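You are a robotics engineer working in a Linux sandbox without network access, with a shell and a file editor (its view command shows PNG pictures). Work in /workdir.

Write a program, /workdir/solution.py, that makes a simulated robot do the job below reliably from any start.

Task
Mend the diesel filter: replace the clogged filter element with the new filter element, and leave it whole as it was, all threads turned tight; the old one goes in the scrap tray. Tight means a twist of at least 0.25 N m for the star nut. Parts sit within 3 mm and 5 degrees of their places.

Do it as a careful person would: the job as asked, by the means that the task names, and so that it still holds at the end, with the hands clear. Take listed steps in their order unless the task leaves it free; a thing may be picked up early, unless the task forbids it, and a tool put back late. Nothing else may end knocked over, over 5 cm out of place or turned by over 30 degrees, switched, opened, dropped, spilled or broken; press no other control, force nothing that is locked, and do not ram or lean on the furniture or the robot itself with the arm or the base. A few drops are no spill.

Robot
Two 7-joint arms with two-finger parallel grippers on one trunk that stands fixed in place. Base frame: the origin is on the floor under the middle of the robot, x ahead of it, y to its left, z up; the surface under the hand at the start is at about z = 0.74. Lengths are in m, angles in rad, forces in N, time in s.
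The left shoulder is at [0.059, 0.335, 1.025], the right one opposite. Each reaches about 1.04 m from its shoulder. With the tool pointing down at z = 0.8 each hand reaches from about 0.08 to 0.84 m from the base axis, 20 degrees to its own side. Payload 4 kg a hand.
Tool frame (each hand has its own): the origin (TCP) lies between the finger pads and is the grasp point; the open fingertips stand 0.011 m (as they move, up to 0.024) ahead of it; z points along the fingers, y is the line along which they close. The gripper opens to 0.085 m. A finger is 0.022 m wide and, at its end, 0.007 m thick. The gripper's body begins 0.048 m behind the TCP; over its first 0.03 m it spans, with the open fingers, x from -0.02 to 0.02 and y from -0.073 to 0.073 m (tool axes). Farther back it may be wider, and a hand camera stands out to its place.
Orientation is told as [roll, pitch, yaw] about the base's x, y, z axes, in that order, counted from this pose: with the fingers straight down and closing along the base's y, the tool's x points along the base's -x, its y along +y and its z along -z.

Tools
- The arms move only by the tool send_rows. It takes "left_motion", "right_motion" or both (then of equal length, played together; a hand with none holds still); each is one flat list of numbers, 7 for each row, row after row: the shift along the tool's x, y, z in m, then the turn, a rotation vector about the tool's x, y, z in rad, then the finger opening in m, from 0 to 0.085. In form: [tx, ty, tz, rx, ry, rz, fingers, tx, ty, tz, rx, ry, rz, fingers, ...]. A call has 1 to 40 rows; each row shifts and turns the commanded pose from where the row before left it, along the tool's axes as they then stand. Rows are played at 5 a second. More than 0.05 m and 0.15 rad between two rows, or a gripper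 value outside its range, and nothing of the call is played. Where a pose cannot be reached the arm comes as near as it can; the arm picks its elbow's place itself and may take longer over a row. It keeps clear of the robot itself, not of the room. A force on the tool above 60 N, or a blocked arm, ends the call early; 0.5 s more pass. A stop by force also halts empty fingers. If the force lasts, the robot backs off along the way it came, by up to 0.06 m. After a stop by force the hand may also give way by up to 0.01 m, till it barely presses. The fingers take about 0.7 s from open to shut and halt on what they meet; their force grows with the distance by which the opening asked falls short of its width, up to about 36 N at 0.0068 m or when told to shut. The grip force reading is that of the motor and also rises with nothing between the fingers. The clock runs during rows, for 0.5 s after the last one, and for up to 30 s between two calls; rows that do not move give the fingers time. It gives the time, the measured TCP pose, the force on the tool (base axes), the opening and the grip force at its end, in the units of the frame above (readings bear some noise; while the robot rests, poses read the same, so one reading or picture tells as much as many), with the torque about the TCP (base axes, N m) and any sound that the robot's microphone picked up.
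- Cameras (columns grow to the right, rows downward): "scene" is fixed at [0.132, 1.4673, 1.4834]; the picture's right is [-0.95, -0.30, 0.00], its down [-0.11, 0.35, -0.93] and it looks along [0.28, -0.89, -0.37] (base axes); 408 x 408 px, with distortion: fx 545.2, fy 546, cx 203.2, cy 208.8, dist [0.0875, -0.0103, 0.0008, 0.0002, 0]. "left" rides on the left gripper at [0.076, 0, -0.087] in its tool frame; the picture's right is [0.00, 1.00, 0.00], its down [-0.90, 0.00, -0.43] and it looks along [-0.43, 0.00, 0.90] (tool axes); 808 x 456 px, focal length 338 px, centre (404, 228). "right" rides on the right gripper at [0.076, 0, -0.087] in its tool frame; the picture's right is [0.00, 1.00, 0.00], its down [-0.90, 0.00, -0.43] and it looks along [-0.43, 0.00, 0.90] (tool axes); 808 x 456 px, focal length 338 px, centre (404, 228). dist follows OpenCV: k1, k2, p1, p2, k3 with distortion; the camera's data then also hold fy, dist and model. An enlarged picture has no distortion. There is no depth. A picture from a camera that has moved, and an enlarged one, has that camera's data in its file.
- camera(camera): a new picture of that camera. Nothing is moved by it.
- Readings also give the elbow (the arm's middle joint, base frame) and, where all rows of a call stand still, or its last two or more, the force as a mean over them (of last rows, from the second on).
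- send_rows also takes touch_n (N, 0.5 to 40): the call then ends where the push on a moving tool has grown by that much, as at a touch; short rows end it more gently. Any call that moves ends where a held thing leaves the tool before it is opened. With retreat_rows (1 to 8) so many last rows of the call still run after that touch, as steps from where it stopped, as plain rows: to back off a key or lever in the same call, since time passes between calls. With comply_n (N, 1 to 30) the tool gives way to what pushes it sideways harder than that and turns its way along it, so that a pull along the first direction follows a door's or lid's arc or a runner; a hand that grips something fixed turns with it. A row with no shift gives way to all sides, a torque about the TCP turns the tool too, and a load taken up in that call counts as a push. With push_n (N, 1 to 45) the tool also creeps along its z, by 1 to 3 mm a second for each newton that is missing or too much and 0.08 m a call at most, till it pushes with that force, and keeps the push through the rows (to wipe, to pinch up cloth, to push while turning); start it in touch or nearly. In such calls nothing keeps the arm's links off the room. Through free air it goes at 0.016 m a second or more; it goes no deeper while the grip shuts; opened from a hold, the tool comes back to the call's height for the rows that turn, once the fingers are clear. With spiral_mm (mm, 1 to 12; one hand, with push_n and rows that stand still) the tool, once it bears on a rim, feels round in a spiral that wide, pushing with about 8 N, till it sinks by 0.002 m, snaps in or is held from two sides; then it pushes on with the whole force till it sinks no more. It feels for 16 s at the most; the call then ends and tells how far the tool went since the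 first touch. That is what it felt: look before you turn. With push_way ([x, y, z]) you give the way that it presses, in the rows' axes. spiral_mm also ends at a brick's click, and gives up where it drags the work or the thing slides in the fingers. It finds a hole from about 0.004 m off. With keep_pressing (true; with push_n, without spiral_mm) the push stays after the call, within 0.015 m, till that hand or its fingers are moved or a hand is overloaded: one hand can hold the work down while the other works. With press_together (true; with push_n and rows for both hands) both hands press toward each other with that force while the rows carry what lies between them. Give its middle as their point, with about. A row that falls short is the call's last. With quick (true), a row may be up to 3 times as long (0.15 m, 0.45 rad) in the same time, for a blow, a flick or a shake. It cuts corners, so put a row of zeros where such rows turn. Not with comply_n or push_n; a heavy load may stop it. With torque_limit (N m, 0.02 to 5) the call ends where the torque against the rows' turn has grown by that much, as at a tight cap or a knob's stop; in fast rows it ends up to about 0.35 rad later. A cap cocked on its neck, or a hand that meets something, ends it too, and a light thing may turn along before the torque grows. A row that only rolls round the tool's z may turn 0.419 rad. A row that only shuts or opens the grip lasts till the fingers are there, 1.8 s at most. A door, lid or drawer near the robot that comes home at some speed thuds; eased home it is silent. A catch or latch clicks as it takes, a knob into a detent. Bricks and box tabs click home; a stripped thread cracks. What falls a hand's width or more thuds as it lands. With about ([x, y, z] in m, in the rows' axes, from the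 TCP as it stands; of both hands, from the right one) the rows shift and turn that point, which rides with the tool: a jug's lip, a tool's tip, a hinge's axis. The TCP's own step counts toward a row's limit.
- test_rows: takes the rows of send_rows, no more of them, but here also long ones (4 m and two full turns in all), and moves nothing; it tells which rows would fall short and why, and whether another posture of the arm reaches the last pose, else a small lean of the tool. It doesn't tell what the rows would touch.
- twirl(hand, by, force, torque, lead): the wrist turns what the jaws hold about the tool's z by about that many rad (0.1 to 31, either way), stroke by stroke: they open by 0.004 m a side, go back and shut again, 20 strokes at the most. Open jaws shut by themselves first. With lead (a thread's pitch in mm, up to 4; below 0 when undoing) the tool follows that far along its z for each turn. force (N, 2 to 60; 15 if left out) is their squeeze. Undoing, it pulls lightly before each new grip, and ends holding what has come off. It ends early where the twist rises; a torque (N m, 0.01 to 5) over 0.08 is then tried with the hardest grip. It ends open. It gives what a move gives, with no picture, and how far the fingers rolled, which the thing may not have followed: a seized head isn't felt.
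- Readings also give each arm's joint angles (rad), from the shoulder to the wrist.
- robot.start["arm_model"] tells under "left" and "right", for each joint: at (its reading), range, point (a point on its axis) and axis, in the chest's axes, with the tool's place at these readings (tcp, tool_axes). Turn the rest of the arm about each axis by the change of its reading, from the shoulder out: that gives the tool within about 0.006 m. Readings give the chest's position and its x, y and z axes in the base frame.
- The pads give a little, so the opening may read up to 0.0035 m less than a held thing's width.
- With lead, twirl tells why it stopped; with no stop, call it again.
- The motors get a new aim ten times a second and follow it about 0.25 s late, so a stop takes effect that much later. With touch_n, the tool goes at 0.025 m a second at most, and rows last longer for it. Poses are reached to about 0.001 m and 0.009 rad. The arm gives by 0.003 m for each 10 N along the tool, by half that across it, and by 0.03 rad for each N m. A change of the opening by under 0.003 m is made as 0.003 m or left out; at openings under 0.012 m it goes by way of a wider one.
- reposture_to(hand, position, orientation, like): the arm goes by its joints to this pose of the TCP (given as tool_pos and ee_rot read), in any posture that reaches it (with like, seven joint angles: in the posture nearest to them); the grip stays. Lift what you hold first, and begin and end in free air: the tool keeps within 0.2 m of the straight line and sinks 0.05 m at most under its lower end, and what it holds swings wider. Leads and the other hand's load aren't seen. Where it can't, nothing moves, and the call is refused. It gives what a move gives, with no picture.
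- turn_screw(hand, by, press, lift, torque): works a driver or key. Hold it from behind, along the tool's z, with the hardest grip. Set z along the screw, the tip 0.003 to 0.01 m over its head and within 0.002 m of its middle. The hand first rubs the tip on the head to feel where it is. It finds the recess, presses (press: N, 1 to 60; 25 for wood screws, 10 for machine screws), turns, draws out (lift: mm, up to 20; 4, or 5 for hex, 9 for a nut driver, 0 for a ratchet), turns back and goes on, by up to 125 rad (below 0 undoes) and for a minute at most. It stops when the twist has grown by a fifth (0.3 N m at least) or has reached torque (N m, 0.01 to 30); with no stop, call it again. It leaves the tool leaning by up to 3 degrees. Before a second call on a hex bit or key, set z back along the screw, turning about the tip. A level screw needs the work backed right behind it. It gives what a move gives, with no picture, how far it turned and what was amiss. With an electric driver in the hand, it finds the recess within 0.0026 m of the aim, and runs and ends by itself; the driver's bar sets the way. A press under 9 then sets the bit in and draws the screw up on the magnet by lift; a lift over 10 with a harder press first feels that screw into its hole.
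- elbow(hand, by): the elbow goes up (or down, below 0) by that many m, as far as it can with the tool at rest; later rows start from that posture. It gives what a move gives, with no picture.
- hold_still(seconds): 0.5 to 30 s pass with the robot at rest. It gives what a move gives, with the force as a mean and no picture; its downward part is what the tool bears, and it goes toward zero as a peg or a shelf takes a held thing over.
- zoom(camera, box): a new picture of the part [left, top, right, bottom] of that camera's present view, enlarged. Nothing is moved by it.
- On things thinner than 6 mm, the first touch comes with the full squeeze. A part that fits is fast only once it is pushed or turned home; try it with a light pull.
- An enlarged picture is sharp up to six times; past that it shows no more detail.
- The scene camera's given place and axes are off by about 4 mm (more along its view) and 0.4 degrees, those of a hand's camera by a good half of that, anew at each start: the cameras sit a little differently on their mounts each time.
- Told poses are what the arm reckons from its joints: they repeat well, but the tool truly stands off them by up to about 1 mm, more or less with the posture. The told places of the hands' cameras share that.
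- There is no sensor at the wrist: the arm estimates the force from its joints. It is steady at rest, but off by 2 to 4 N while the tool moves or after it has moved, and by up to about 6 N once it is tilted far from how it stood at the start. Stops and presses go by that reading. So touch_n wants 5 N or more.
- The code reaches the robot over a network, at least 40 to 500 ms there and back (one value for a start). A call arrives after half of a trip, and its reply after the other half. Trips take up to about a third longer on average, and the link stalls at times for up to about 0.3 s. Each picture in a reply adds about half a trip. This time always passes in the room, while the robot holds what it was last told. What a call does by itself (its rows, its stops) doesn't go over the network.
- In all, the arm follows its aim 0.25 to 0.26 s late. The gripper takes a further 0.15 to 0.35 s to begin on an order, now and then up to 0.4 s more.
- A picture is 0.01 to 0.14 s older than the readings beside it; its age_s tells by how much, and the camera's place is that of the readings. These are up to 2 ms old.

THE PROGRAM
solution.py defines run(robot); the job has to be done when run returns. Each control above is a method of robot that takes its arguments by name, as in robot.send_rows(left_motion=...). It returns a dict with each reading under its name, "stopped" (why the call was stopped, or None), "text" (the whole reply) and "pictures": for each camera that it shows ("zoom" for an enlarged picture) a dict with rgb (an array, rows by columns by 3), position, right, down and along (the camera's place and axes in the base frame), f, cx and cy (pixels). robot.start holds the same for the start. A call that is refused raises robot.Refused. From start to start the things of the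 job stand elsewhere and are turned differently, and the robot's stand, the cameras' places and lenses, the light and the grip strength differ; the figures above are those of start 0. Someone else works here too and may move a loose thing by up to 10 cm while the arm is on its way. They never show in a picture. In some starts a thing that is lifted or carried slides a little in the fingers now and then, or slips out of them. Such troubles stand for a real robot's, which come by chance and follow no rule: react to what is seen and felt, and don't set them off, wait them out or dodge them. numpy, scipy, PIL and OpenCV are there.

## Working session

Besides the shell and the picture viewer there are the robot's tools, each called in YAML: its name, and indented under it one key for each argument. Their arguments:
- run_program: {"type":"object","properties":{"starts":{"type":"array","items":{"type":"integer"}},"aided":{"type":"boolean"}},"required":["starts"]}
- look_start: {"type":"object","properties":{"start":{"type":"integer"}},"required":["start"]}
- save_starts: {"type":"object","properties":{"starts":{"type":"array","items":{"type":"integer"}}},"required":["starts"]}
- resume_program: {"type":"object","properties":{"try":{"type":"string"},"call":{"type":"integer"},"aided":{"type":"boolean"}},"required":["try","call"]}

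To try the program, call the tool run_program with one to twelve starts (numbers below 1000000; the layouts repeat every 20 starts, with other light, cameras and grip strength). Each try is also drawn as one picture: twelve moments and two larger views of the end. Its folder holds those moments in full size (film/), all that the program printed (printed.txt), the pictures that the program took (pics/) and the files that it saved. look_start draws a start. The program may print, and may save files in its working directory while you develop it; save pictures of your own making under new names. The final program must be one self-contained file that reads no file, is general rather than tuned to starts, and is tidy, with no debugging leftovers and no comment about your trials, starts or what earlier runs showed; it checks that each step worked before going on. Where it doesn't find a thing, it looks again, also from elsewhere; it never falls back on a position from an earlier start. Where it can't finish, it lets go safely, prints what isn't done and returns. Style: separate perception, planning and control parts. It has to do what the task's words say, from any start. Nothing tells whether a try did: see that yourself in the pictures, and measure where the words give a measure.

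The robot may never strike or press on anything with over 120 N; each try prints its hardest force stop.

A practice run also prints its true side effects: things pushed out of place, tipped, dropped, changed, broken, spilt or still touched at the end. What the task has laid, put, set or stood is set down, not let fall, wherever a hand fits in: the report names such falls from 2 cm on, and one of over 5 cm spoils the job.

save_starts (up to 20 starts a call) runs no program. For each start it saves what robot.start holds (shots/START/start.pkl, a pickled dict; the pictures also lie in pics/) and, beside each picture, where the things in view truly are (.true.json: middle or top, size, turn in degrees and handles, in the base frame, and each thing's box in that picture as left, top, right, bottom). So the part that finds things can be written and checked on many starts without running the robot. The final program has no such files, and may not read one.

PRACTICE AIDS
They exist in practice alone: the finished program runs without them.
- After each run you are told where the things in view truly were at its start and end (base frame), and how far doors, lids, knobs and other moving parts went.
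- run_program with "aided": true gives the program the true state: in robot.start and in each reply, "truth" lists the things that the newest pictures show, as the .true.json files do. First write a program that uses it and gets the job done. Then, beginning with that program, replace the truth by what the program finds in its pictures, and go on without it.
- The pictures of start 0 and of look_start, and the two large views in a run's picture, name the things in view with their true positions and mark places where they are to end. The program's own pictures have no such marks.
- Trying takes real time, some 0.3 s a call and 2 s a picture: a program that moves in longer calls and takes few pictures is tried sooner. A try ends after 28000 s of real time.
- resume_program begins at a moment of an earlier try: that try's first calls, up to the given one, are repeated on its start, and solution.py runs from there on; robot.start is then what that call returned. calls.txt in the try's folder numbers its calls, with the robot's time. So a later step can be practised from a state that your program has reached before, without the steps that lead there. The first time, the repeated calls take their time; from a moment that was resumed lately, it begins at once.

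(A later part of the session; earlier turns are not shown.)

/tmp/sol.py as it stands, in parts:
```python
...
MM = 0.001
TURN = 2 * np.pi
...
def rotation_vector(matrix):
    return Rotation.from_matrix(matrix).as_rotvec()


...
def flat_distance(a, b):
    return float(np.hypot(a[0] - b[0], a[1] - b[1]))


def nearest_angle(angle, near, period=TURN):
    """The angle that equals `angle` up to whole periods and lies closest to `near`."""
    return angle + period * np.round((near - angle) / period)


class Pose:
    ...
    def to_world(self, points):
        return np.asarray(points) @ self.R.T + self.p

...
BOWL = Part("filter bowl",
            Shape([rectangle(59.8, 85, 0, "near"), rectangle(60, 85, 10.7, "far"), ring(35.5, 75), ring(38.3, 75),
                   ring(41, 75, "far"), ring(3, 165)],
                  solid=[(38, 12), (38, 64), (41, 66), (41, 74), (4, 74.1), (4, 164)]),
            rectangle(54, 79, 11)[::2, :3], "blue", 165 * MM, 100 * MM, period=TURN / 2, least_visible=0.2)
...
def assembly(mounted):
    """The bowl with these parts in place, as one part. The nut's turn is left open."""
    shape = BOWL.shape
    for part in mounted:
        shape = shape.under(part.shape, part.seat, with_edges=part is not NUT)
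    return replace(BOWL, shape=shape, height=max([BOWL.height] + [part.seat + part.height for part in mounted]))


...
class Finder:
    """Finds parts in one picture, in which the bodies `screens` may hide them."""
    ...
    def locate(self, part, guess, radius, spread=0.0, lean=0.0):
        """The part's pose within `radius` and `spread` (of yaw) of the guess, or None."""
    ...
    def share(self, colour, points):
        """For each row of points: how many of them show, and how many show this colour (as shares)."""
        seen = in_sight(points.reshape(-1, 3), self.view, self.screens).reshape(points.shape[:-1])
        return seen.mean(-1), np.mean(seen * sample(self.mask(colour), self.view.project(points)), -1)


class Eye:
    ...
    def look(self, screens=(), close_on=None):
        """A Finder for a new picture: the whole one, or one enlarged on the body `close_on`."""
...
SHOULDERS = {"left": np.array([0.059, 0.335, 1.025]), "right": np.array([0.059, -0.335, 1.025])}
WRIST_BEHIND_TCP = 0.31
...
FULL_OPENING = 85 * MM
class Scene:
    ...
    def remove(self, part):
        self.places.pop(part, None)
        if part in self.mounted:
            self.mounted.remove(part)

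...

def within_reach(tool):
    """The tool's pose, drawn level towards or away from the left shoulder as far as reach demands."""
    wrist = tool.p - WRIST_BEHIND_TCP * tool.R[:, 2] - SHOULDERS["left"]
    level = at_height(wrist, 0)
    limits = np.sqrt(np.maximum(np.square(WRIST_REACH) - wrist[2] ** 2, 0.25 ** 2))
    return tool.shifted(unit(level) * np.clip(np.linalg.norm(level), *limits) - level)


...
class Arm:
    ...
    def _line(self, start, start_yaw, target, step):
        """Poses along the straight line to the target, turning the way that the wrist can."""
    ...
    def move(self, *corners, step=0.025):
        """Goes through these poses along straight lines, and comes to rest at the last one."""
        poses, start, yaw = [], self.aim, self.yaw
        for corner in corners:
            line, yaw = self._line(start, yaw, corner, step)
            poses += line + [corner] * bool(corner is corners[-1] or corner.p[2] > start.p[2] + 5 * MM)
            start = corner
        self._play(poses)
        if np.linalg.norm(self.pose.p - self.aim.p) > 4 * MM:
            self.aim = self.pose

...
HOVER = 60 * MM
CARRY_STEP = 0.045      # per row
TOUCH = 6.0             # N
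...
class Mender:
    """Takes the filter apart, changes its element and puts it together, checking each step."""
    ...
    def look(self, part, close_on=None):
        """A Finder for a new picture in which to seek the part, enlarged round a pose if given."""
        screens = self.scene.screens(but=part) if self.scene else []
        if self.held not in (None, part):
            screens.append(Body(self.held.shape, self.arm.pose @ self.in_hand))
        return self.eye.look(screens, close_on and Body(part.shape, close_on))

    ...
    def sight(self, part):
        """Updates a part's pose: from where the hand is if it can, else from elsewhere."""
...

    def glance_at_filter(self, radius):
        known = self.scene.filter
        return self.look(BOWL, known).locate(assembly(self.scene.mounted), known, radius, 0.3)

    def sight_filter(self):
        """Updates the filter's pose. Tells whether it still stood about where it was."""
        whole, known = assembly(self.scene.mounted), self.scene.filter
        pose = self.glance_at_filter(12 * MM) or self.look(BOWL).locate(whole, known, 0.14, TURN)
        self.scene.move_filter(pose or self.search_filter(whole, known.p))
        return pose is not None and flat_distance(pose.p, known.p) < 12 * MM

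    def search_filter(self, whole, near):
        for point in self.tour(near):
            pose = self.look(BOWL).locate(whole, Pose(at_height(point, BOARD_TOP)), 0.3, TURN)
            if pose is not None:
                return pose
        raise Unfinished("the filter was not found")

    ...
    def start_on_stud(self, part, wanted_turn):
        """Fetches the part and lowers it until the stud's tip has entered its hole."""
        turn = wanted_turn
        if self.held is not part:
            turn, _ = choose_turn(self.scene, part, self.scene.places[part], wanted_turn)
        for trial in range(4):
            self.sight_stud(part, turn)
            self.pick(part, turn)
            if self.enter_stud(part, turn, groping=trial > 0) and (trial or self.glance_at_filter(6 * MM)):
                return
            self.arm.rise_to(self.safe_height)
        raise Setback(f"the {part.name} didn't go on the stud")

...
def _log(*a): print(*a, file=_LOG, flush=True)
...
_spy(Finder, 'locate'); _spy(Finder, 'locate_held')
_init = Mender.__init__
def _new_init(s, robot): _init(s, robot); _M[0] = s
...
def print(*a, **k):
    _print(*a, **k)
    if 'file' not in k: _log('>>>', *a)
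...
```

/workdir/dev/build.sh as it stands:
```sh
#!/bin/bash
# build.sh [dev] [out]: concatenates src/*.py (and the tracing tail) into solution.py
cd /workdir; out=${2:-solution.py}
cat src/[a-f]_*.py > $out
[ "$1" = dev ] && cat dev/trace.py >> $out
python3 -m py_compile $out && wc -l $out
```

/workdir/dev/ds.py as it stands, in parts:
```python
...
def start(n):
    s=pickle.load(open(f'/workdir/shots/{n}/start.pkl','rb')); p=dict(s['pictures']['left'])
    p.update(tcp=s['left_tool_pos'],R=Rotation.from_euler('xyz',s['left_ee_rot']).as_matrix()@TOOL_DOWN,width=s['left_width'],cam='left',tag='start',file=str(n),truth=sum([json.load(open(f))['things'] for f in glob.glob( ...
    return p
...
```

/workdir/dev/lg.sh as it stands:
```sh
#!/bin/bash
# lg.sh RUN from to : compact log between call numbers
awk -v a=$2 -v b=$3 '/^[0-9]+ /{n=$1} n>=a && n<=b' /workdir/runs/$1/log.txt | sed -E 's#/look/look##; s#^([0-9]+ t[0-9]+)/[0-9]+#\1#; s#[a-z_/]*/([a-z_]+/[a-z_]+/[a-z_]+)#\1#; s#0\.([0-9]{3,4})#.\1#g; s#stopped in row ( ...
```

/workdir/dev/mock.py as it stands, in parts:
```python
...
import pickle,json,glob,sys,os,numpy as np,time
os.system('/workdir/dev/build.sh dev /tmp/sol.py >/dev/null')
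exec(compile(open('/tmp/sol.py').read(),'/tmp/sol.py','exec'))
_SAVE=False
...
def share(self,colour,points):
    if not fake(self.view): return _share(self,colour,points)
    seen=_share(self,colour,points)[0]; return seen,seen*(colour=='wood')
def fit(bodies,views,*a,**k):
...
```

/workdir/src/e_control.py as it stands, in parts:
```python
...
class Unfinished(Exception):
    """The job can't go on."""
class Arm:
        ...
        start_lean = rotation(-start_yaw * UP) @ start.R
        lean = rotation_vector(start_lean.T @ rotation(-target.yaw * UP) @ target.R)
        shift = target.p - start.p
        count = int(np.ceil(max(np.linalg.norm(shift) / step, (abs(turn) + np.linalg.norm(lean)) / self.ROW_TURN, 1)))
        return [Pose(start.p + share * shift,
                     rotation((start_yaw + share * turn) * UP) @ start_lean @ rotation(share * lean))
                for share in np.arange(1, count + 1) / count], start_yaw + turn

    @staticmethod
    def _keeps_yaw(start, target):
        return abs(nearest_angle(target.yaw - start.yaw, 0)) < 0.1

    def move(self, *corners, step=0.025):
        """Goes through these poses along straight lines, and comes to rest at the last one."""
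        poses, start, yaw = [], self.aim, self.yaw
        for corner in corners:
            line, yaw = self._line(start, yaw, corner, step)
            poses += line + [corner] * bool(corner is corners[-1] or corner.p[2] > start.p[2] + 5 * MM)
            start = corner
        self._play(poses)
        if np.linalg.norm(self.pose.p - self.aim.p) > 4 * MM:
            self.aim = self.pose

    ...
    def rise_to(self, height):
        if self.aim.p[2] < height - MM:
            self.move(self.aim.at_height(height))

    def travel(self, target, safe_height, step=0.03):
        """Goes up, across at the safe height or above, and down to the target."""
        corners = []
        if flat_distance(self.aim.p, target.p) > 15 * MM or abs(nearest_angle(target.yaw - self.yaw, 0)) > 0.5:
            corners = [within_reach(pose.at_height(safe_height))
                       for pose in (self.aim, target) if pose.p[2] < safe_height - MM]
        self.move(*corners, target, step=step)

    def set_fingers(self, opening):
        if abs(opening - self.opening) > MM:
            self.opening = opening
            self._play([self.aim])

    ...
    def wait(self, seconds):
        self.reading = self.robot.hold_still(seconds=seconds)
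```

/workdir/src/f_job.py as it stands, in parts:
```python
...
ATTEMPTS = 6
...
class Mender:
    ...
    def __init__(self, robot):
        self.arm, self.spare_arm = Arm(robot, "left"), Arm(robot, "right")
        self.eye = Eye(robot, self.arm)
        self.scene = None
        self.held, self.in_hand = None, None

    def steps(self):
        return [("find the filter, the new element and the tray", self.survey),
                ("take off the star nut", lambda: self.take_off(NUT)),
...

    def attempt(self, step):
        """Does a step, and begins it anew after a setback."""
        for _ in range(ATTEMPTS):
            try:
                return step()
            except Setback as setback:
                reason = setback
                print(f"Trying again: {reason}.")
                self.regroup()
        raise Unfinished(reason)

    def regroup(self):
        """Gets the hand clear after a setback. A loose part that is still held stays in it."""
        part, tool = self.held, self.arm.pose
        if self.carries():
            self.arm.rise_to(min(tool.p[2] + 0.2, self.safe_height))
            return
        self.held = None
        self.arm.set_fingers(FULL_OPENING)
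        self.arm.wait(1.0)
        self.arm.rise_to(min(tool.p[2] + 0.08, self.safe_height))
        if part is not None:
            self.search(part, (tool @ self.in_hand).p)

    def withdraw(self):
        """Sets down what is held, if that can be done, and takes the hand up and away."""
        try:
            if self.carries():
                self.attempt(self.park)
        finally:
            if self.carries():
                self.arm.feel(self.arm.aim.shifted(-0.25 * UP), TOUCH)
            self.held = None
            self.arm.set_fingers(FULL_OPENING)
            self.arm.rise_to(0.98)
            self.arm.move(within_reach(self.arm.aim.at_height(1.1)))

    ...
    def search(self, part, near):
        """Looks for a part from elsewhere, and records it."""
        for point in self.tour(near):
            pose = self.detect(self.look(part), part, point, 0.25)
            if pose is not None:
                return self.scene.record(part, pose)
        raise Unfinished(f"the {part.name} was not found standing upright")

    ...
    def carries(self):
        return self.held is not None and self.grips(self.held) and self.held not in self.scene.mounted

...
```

```bash
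cd /workdir; python3 - <<'EOF'
p='/workdir/src/d_planning.py'; s=open(p).read()
s=s.replace('''def within_reach(tool):
    """The tool's pose, drawn level towards or away from the left shoulder as far as reach demands."""
    wrist = tool.p - WRIST_BEHIND_TCP * tool.R[:, 2] - SHOULDERS["left"]''','''def within_reach(tool, side="left"):
    """The tool's pose, drawn level towards or away from the shoulder as far as reach demands."""
    wrist = tool.p - WRIST_BEHIND_TCP * tool.R[:, 2] - SHOULDERS[side]''')
open(p,'w').write(s)
p='/workdir/src/e_control.py'; s=open(p).read()
s=s.replace('''            line, yaw = self._line(start, yaw, corner, step)
''','''            line, yaw = self._line(start, yaw, corner, step)
            if flat_distance(start.p, corner.p) > 0.05:
                line[:-1] = [within_reach(pose, self.side) for pose in line[:-1]]
''')
open(p,'w').write(s)
p='/workdir/src/f_job.py'; s=open(p).read()
s=s.replace("CARRY_STEP = 0.045 ","CARRY_STEP = 0.042 ")
s=s.replace('''    def glance_at_filter(self, radius):
        known = self.scene.filter
        return self.look(BOWL, known).locate(assembly(self.scene.mounted), known, radius, 0.3)

''','')
s=s.replace('''        pose = self.glance_at_filter(12 * MM) or self.look(BOWL).locate(whole, known, 0.14, TURN)
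''','''        pose = self.look(BOWL, known).locate(whole, known, 12 * MM, 0.3)
        pose = pose or self.look(BOWL).locate(whole, known, 0.14, TURN)
''')
s=s.replace('''    def search_filter(''','''    def filter_in_place(self):
        """Whether the base plate's colour shows where it was, as far as that is in sight."""
        seen, blue = self.look(BOWL).share("blue", self.scene.filter.to_world(BOWL.patch))
        return blue >= 0.6 * seen - 0.05

    def search_filter(''')
s=s.replace("(trial or self.glance_at_filter(6 * MM))","(trial or self.filter_in_place())")
open(p,'w').write(s)
p='/workdir/dev/mock.py'; s=open(p).read()
s=s.replace("seen*(colour=='wood')","seen*(colour in('wood','blue'))")
s=s.replace("os.system('/workdir/dev/build.sh dev /tmp/sol.py >/dev/null')\nexec(compile(open('/tmp/sol.py').read(),'/tmp/sol.py','exec'))","_S=f'/tmp/sol{os.getpid()}.py'; os.system(f'/workdir/dev/build.sh dev {_S} >/dev/null')\nexec(compile(open(_S).read(),_S,'exec')); os.remove(_S)")
open(p,'w').write(s)
p='/workdir/dev/trace.py'; s=open(p).read()
s=s.replace("_init = Mender.__init__","""_share0 = Finder.share
def _share1(s, colour, points):
    r = _share0(s, colour, points)
    if np.ndim(r[0]) == 0: _log('      share', colour, f'{r[0]:.2f} {r[1]:.2f}')
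    return r
Finder.share = _share1
_init = Mender.__init__""")
open(p,'w').write(s)
EOF
cat > dev/mockall.sh <<'EOF'
#!/bin/bash
# mockall.sh [opts]: all 20 layouts; prints only what is not plain success
cd /workdir; (python3 dev/mock.py "$@" 0 1 2 3 4 5 6 7 8 9 > /tmp/a.txt 2>&1 & python3 dev/mock.py "$@" 10 11 12 13 14 15 16 17 18 19 > /tmp/b.txt 2>&1; wait)
cat /tmp/a.txt /tmp/b.txt | tr '\n' ' ' | sed -E 's/(D=[0-9.]+\.\.[0-9.]+)/\1/g; s/ ([0-9]{1,2} (The|Trying|Stopped|Traceback))/\n\1/g' | sed 's/The filter is mended. *//; s/Trying again: /T:/g' | cut -c1-330; echo
EOF
chmod +x dev/mockall.sh; dev/mockall.sh
```

```text
0 ok=True twist=0.50 sim=531 calls=[244, 65] cpu=6 D=0.377..0.715
1 ok=True twist=0.50 sim=531 calls=[244, 65] cpu=6 D=0.387..0.715
2 ok=True twist=0.50 sim=531 calls=[246, 67] cpu=5 D=0.393..0.715
3 ok=True twist=0.50 sim=531 calls=[246, 67] cpu=5 D=0.391..0.715
4 ok=True twist=0.50 sim=535 calls=[254, 71] cpu=5 D=0.475..0.726
5 ok=True twist=0.50 sim=531 calls=[245, 66] cpu=6 D=0.396..0.715
6 ok=True twist=0.50 sim=531 calls=[245, 66] cpu=5 D=0.386..0.715
7 ok=True twist=0.61 sim=531 calls=[247, 66] cpu=6 D=0.442..0.715
8 ok=True twist=0.50 sim=532 calls=[248, 68] cpu=5 D=0.364..0.715
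9 ok=True twist=0.50 sim=526 calls=[246, 68] cpu=10 D=0.418..0.715
10 ok=True twist=0.50 sim=535 calls=[250, 67] cpu=6 D=0.464..0.715
11 ok=True twist=0.50 sim=539 calls=[250, 69] cpu=6 D=0.459..0.715
12 ok=True twist=0.55 sim=544 calls=[255, 71] cpu=5 D=0.471..0.726
13 ok=True twist=0.55 sim=544 calls=[262, 72] cpu=6 D=0.448..0.715
14 ok=True twist=0.50 sim=536 calls=[254, 71] cpu=5 D=0.460..0.715
15 ok=True twist=0.50 sim=538 calls=[252, 67] cpu=5 D=0.407..0.715
16 ok=True twist=0.55 sim=537 calls=[251, 69] cpu=5 D=0.428..0.715
17 ok=True twist=0.50 sim=529 calls=[243, 66] cpu=4 D=0.363..0.715
18 ok=True twist=0.55 sim=545 calls=[259, 69] cpu=9 D=0.408..0.715
19 ok=True twist=0.61 sim=534 calls=[249, 66] cpu=9 D=0.387..0.715 
```

```bash
cd /workdir; dev/mockall.sh slip=0.15 mover=0.01 seed=1; dev/build.sh dev
```

```text
0 ok=True twist=0.61 sim=532 calls=[246, 66] cpu=5 D=0.377..0.715
1 T:a part slipped out of the fingers. T:a part slipped out of the fingers. ok=True twist=0.50 sim=590 calls=[274, 73] cpu=5 D=0.386..0.715 slip clogged element fell 0.025
2 Traceback (most recent call last):   File "/tmp/sol4325.py", line 1551, in run   File "/tmp/sol4325.py", line 1470, in run   File "/tmp/sol4325.py", line 994, in attempt   File "/tmp/sol4325.py", line 1435, in fasten   File "/tmp/sol4325.py", line 1435, in <genexpr>   File "/tmp/sol4325.py", line 1445, in screw_stroke   File "
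3 T:a part slipped out of the fingers. T:a part slipped out of the fingers. T:a part slipped out of the fingers. ok=True twist=0.50 sim=621 calls=[294, 79] cpu=5 D=0.391..0.715 slip dome fell 0.059 slip star nut fell 0.062
4 T:a part slipped out of the fingers. T:a part slipped out of the fingers. Traceback (most recent call last):   File "/tmp/sol4325.py", line 1551, in run   File "/tmp/sol4325.py", line 1470, in run   File "/tmp/sol4325.py", line 994, in attempt   File "/tmp/sol4325.py", line 1435, in fasten   File "/tmp/sol4325.py", line 1435, 
5 ok=True twist=0.50 sim=530 calls=[245, 66] cpu=4 D=0.396..0.715
6 T:a part slipped out of the fingers. ok=True twist=0.50 sim=566 calls=[264, 71] cpu=5 D=0.386..0.715 slip star nut fell 0.062
7 T:a part slipped out of the fingers. T:a part slipped out of the fingers. T:a part slipped out of the fingers. T:a part slipped out of the fingers. ok=True twist=0.50 sim=639 calls=[310, 82] cpu=6 D=0.442..0.715 slip star nut fell 0.062
8 T:a part slipped out of the fingers. T:a part slipped out of the fingers. ok=True twist=0.50 sim=578 calls=[280, 76] cpu=7 D=0.364..0.715 slip dome fell 0.026
9 T:a part slipped out of the fingers. T:a part slipped out of the fingers. T:a part slipped out of the fingers. ok=True twist=0.50 sim=597 calls=[297, 80] cpu=6 D=0.418..0.715 slip dome fell 0.062
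10 T:a part slipped out of the fingers. T:a part slipped out of the fingers. T:a part slipped out of the fingers. ok=True twist=0.50 sim=612 calls=[298, 80] cpu=5 D=0.464..0.715 slip new element fell 0.059
11 T:a part slipped out of the fingers. Stopped: a pose was out of reach. Not done: put the clogged element in the scrap tray; fit the new element; fit the pressure plate with its spring; fit the dome; screw the star nut tight; check that the clogged element is still in the tray.    ok=False twist=-53.17 sim=260 calls=[117, 29] 
12 T:a part slipped out of the fingers. ok=True twist=0.50 sim=575 calls=[281, 78] cpu=6 D=0.471..0.726 slip pressure plate fell 0.059
13 T:a part slipped out of the fingers. Stopped: a pose was out of reach. Not done: put the clogged element in the scrap tray; fit the new element; fit the pressure plate with its spring; fit the dome; screw the star nut tight; check that the clogged element is still in the tray.    ok=False twist=-53.17 sim=263 calls=[121, 31] 
14 T:a part slipped out of the fingers. T:a part slipped out of the fingers. T:a part slipped out of the fingers. Traceback (most recent call last):   File "/tmp/sol4326.py", line 1551, in run   File "/tmp/sol4326.py", line 1470, in run   File "/tmp/sol4326.py", line 994, in attempt   File "/tmp/sol4326.py", line 1431, in fasten
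15 T:a part slipped out of the fingers. ok=True twist=0.50 sim=563 calls=[261, 70] cpu=4 D=0.407..0.715
16 ok=True twist=0.55 sim=535 calls=[249, 69] cpu=5 D=0.427..0.715
17 T:a part slipped out of the fingers. T:a part slipped out of the fingers. T:a part slipped out of the fingers. T:a part slipped out of the fingers. T:a part slipped out of the fingers. ok=True twist=0.50 sim=656 calls=[327, 86] cpu=6 D=0.365..0.715 slip new element fell 0.059 slip pressure plate fell 0.023
18 Traceback (most recent call last):   File "/tmp/sol4326.py", line 1551, in run   File "/tmp/sol4326.py", line 1470, in run   File "/tmp/sol4326.py", line 994, in attempt   File "/tmp/sol4326.py", line 1435, in fasten   File "/tmp/sol4326.py", line 1435, in <genexpr>   File "/tmp/sol4326.py", line 1445, in screw_stroke   File 
19 T:a part slipped out of the fingers. ok=True twist=0.55 sim=553 calls=[260, 70] cpu=5 D=0.387..0.715 

1553 solution.py
```

```bash
cd /workdir; tail -n 12 /tmp/m/2/log.txt | cut -c1-200;  tail -n 6 /tmp/m/14/log.txt | cut -c1-200; grep -B6 -m1 "out of reach" /tmp/m/11/log.txt | cut -c1-220;  grep "out of reach" /tmp/m/11/log.txt | cut -c1-220
```

```text
  File "/tmp/sol4325.py", line 1392, in grip_nut
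  File "/tmp/sol4325.py", line 937, in set_fingers
  File "/tmp/sol4325.py", line 877, in _play
  File "/tmp/sol4325.py", line 1506, in call
  File "/workdir/dev/mock.py", line 60, in send_rows
    c=[P for P in (NEW_ELEMENT,NUT,DOME,PLATE) if P is not s.held and flat_distance(s.P[P].p,s.P[BOWL].p)>.05]; P=c[s.rng.integers(len(c))]
                                                                                                                    ~~~~~~~~~~~~~~^^^^^^^^
  File "numpy/random/_generator.pyx", line 677, in numpy.random._generator.Generator.integers
  File "numpy/random/_bounded_integers.pyx", line 1334, in numpy.random._bounded_integers._rand_int64
ValueError: high <= 0

mount 0.0 0.0 0.0 0.0 0.0 0.0
                                                                                                                    ~~~~~~~~~~~~~~^^^^^^^^
  File "numpy/random/_generator.pyx", line 677, in numpy.random._generator.Generator.integers
  File "numpy/random/_bounded_integers.pyx", line 1334, in numpy.random._bounded_integers._rand_int64
ValueError: high <= 0

mount 0.0 0.0 0.0 0.0 0.0 0.0
*** slip
112 t249/10 scrap/pick/draw_off_stud/feel 30 {'touch_n': 12.0} p 0.6341 0.0701 0.8702 r 0.000 -0.550 0.070 F 0.0 0.1 0.0 Mz 0.12 w 0 j7 2.501 the held thing left the tool
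>>> Trying again: a part slipped out of the fingers.
113 t251/10 regroup/set_fingers 1  p 0.6341 0.0701 0.8702 r 0.000 -0.550 0.070 F 0.0 0.1 0.0 Mz -0.12 w 0.085 j7 2.501
114 t252/10 regroup/wait hold_still {'seconds': 1.0} p 0.6341 0.0701 0.8702 r 0.000 -0.550 0.070 F 0.0 0.1 0.0 Mz 0.02 w 0.085 j7 2.501
115 t254/10 regroup/rise_to/move 5  p 0.6341 0.0701 0.9502 r 0.000 -0.550 0.070 F 0.0 0.1 0.0 Mz 0.12 w 0.085 j7 2.5
116 t258/10 regroup/search/tour/travel/move 26  p 0.6240 0.0748 1.0370 r 0.000 -0.215 1.677 F 0.0 0.1 0.0 Mz 0.14 w 0.085 j7 0.894 out of reach
116 t258/10 regroup/search/tour/travel/move 26  p 0.6240 0.0748 1.0370 r 0.000 -0.215 1.677 F 0.0 0.1 0.0 Mz 0.14 w 0.085 j7 0.894 out of reach
>>> Stopped: a pose was out of reach. Not done: put the clogged element in the scrap tray; fit the new element; fit the pressure plate with its spring; fit the dome; screw the star nut tight; check that the clogged eleme
```

```bash
cd /workdir; python3 - <<'EOF'
p='/workdir/src/e_control.py'; s=open(p).read()
s=s.replace('''            if flat_distance(start.p, corner.p) > 0.05:
''','''            if self._is_far(start, corner):
''')
s=s.replace('''    def move(self, *corners''','''    @staticmethod
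    def _is_far(start, target):
        return flat_distance(start.p, target.p) > 15 * MM or np.linalg.norm(rotation_vector(start.R.T @ target.R)) > 0.5

    def move(self, *corners''')
s=s.replace("        if flat_distance(self.aim.p, target.p) > 15 * MM or abs(nearest_angle(target.yaw - self.yaw, 0)) > 0.5:\n","        if self._is_far(self.aim, target):\n")
open(p,'w').write(s)
p='/workdir/src/f_job.py'; s=open(p).read()
a=s.index('    def attempt('); b=s.index('    def withdraw')
s=s[:a]+'''    def attempt(self, step):
        """Does a step, and begins it anew after a setback."""
        reason = None
        for _ in range(ATTEMPTS):
            try:
                if reason is not None:
                    print(f"Trying again: {reason}.")
                    self.regroup()
                return step()
            except Setback as setback:
                reason = setback
        raise Unfinished(reason)

    def regroup(self):
        """Gets the hand clear after a setback. A loose part that is still held stays in it."""
        if self.carries():
            return self.arm.rise_to(self.safe_height)
        if self.held is not None:
            self.lost[self.held] = self.foot
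        self.held = None
        self.arm.set_fingers(FULL_OPENING)
        self.arm.wait(1.0)
        self.arm.rise_to(self.safe_height)
        for part, near in list(self.lost.items()):
            self.search(part, near)
            del self.lost[part]

'''+s[b:]
s=s.replace('''        self.held, self.in_hand = None, None

    def steps''','''        self.held, self.in_hand = None, None
        self.lost = {}

    def steps''')
open(p,'w').write(s)
p='/workdir/dev/mock.py'; s=open(p).read()
s=s.replace("s.P[BOWL].p)>.05]; P=c[s.rng.integers(len(c))]\n            if s.tool[h].p[2]>.93:","s.P[BOWL].p)>.05]; P=c and c[s.rng.integers(len(c))]\n            if c and s.tool[h].p[2]>.93:")
open(p,'w').write(s)
EOF
dev/mockall.sh slip=0.15 mover=0.01 seed=1 | sed 's/T:a part slipped out of the fingers./S/g' | cut -c1-200; dev/build.sh dev
```

```text
0 ok=True twist=0.61 sim=532 calls=[246, 66] cpu=7 D=0.377..0.715
1 S S ok=True twist=0.50 sim=589 calls=[274, 73] cpu=6 D=0.386..0.715 slip clogged element fell 0.025
2 ok=True twist=0.50 sim=531 calls=[246, 67] cpu=6 D=0.395..0.715
3 S S S ok=True twist=0.50 sim=621 calls=[294, 79] cpu=5 D=0.391..0.715 slip dome fell 0.059 slip star nut fell 0.062
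4 S S ok=True twist=0.50 sim=594 calls=[285, 79] cpu=5 D=0.475..0.726 slip new element fell 0.059
5 ok=True twist=0.50 sim=530 calls=[245, 66] cpu=4 D=0.396..0.715
6 S ok=True twist=0.50 sim=566 calls=[264, 71] cpu=5 D=0.386..0.715 slip star nut fell 0.062
7 S S S S ok=True twist=0.50 sim=638 calls=[310, 82] cpu=7 D=0.442..0.715 slip star nut fell 0.062
8 S S ok=True twist=0.50 sim=578 calls=[280, 76] cpu=5 D=0.364..0.715 slip dome fell 0.026
9 S S S ok=True twist=0.50 sim=597 calls=[297, 80] cpu=5 D=0.418..0.715 slip dome fell 0.062
10 S S S ok=True twist=0.50 sim=612 calls=[298, 80] cpu=8 D=0.464..0.715 slip new element fell 0.059
11 S ok=True twist=0.50 sim=582 calls=[280, 75] cpu=7 D=0.459..0.715
12 S ok=True twist=0.50 sim=575 calls=[281, 78] cpu=5 D=0.471..0.726 slip pressure plate fell 0.059
13 S ok=True twist=0.50 sim=574 calls=[278, 80] cpu=5 D=0.449..0.715
14 S S S ok=True twist=0.50 sim=609 calls=[303, 83] cpu=6 D=0.459..0.715 slip pressure plate fell 0.021 slip pressure plate fell 0.059
15 S ok=True twist=0.50 sim=563 calls=[261, 70] cpu=5 D=0.407..0.715
16 ok=True twist=0.55 sim=535 calls=[249, 69] cpu=5 D=0.427..0.715
17 S S S S S ok=True twist=0.50 sim=656 calls=[327, 86] cpu=5 D=0.365..0.715 slip pressure plate fell 0.023 slip new element fell 0.059
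18 ok=True twist=0.55 sim=539 calls=[254, 68] cpu=5 D=0.409..0.715
19 S ok=True twist=0.55 sim=552 calls=[260, 70] cpu=5 D=0.387..0.715 

1561 solution.py
```

run_program:
  starts: [1,2,6,7]
  aided: true

```text
start 1: the program ran to its end; ended at 413 s after 218 calls; force stops 0; side effects: none; picture: runs/018_start1/film.png
truly, at the start (base frame, m): new filter element middle [0.476, 0.278, 0.792], turned -151.0 degrees; filter dome middle [0.535, 0.02, 0.863], turned -90.0 degrees; star nut middle [0.535, 0.02, 0.918], turned -90.0 degrees; filter scrap top [0.535, -0.245, 0.756], turned -90.0 degrees
truly, at the end (base frame, m): filter dome middle [0.535, 0.02, 0.863], turned -90.0 degrees; star nut middle [0.535, 0.021, 0.926], turned 58.0 degrees; clogged filter element middle [0.544, -0.236, 0.796], turned -106.0 degrees; filter scrap top [0.535, -0.245, 0.756], turned -90.0 degrees; diesel filter bowl middle [0.535, 0.02, 0.834], turned -90.0 degrees; filter job board middle [0.605, 0.02, 0.746], turned -90.0 degrees; scrap tray middle [0.535, -0.245, 0.767], turned -90.0 degrees; diesel filter leaflet middle [0.885, 0.02, 0.873], turned -90.0 degrees
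Trying again: the dome stuck on the stud.
Trying again: the dome stuck on the stud.
Stopped: row 2 steps farther than a row can; nothing moved. Not done: screw the star nut tight; check that the clogged element is still in the tray.

start 2: the program ran to its end; ended at 502 s after 258 calls; force stops 0; side effects: none; picture: runs/018_start2/film.png
truly, at the start (base frame, m): new filter element middle [0.466, 0.283, 0.792], turned -145.0 degrees; filter dome middle [0.535, 0.02, 0.863], turned -90.0 degrees; star nut middle [0.535, 0.019, 0.918], turned -90.0 degrees; filter scrap top [0.535, -0.245, 0.756], turned -90.0 degrees; scrap tray middle [0.535, -0.245, 0.767], turned -90.0 degrees; diesel filter bowl middle [0.535, 0.02, 0.834], turned -90.0 degrees; filter job board middle [0.605, 0.02, 0.746], turned -90.0 degrees
truly, at the end (base frame, m): filter dome middle [0.535, 0.02, 0.863], turned -89.0 degrees; star nut middle [0.535, 0.021, 0.918], turned 34.0 degrees; clogged filter element middle [0.535, -0.241, 0.796], turned -107.0 degrees; filter scrap top [0.535, -0.245, 0.756], turned -90.0 degrees; scrap tray middle [0.535, -0.245, 0.767], turned -90.0 degrees; diesel filter bowl middle [0.535, 0.02, 0.834], turned -90.0 degrees; filter job board middle [0.605, 0.02, 0.746], turned -90.0 degrees
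Trying again: the dome stuck on the stud.
The filter is mended.

start 6: the program ran to its end; ended at 459 s after 204 calls; force stops 0; side effects: none; picture: runs/018_start6/film.png
truly, at the start (base frame, m): new filter element middle [0.494, 0.304, 0.792], turned -121.0 degrees; filter dome middle [0.535, 0.02, 0.863], turned -90.0 degrees; star nut middle [0.535, 0.019, 0.918], turned -90.0 degrees; filter scrap top [0.535, -0.245, 0.756], turned -90.0 degrees; diesel filter bowl middle [0.535, 0.02, 0.834], turned -90.0 degrees; filter job board middle [0.605, 0.02, 0.746], turned -90.0 degrees
truly, at the end (base frame, m): new filter element middle [0.535, 0.021, 0.818], turned -151.0 degrees; pressure plate middle [0.535, 0.021, 0.864], turned -90.0 degrees; filter spring middle [0.535, 0.021, 0.875], turned -90.0 degrees; filter dome middle [0.425, 0.056, 0.784], turned 56.0 degrees; star nut middle [0.395, 0.017, 0.752], turned 42.0 degrees; clogged filter element middle [0.535, -0.241, 0.796], turned -102.0 degrees; filter scrap top [0.535, -0.245, 0.756], turned -90.0 degrees; scrap tray middle [0.535, -0.245, 0.767], turned -90.0 degrees; diesel filter bowl middle [0.535, 0.02, 0.834], turned -90.0 degrees; filter job board middle [0.605, 0.02, 0.746], turned -90.0 degrees
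Trying again: a part slipped out of the fingers.
Stopped: the dome was not found standing upright. Not done: fit the dome; screw the star nut tight; check that the clogged element is still in the tray.

start 7: the program ran to its end; ended at 542 s after 265 calls; force stops 0; side effects: none; picture: runs/018_start7/film.png
truly, at the start (base frame, m): new filter element middle [0.609, 0.276, 0.792], turned -80.0 degrees; filter dome middle [0.635, 0.12, 0.863], turned -90.0 degrees; star nut middle [0.635, 0.119, 0.918], turned -90.0 degrees; filter scrap top [0.635, -0.145, 0.756], turned -90.0 degrees
truly, at the end (base frame, m): filter dome middle [0.633, 0.121, 0.863], turned -93.0 degrees; star nut middle [0.633, 0.121, 0.918], turned 51.0 degrees; clogged filter element middle [0.633, -0.136, 0.796], turned -109.0 degrees; filter scrap top [0.635, -0.145, 0.756], turned -90.0 degrees; scrap tray middle [0.635, -0.145, 0.767], turned -90.0 degrees; diesel filter bowl middle [0.633, 0.121, 0.834], turned -91.0 degrees; filter job board middle [0.705, 0.12, 0.746], turned -90.0 degrees
Trying again: the dome stuck on the stud.
Trying again: the dome stuck on the stud.
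The filter is mended.
```

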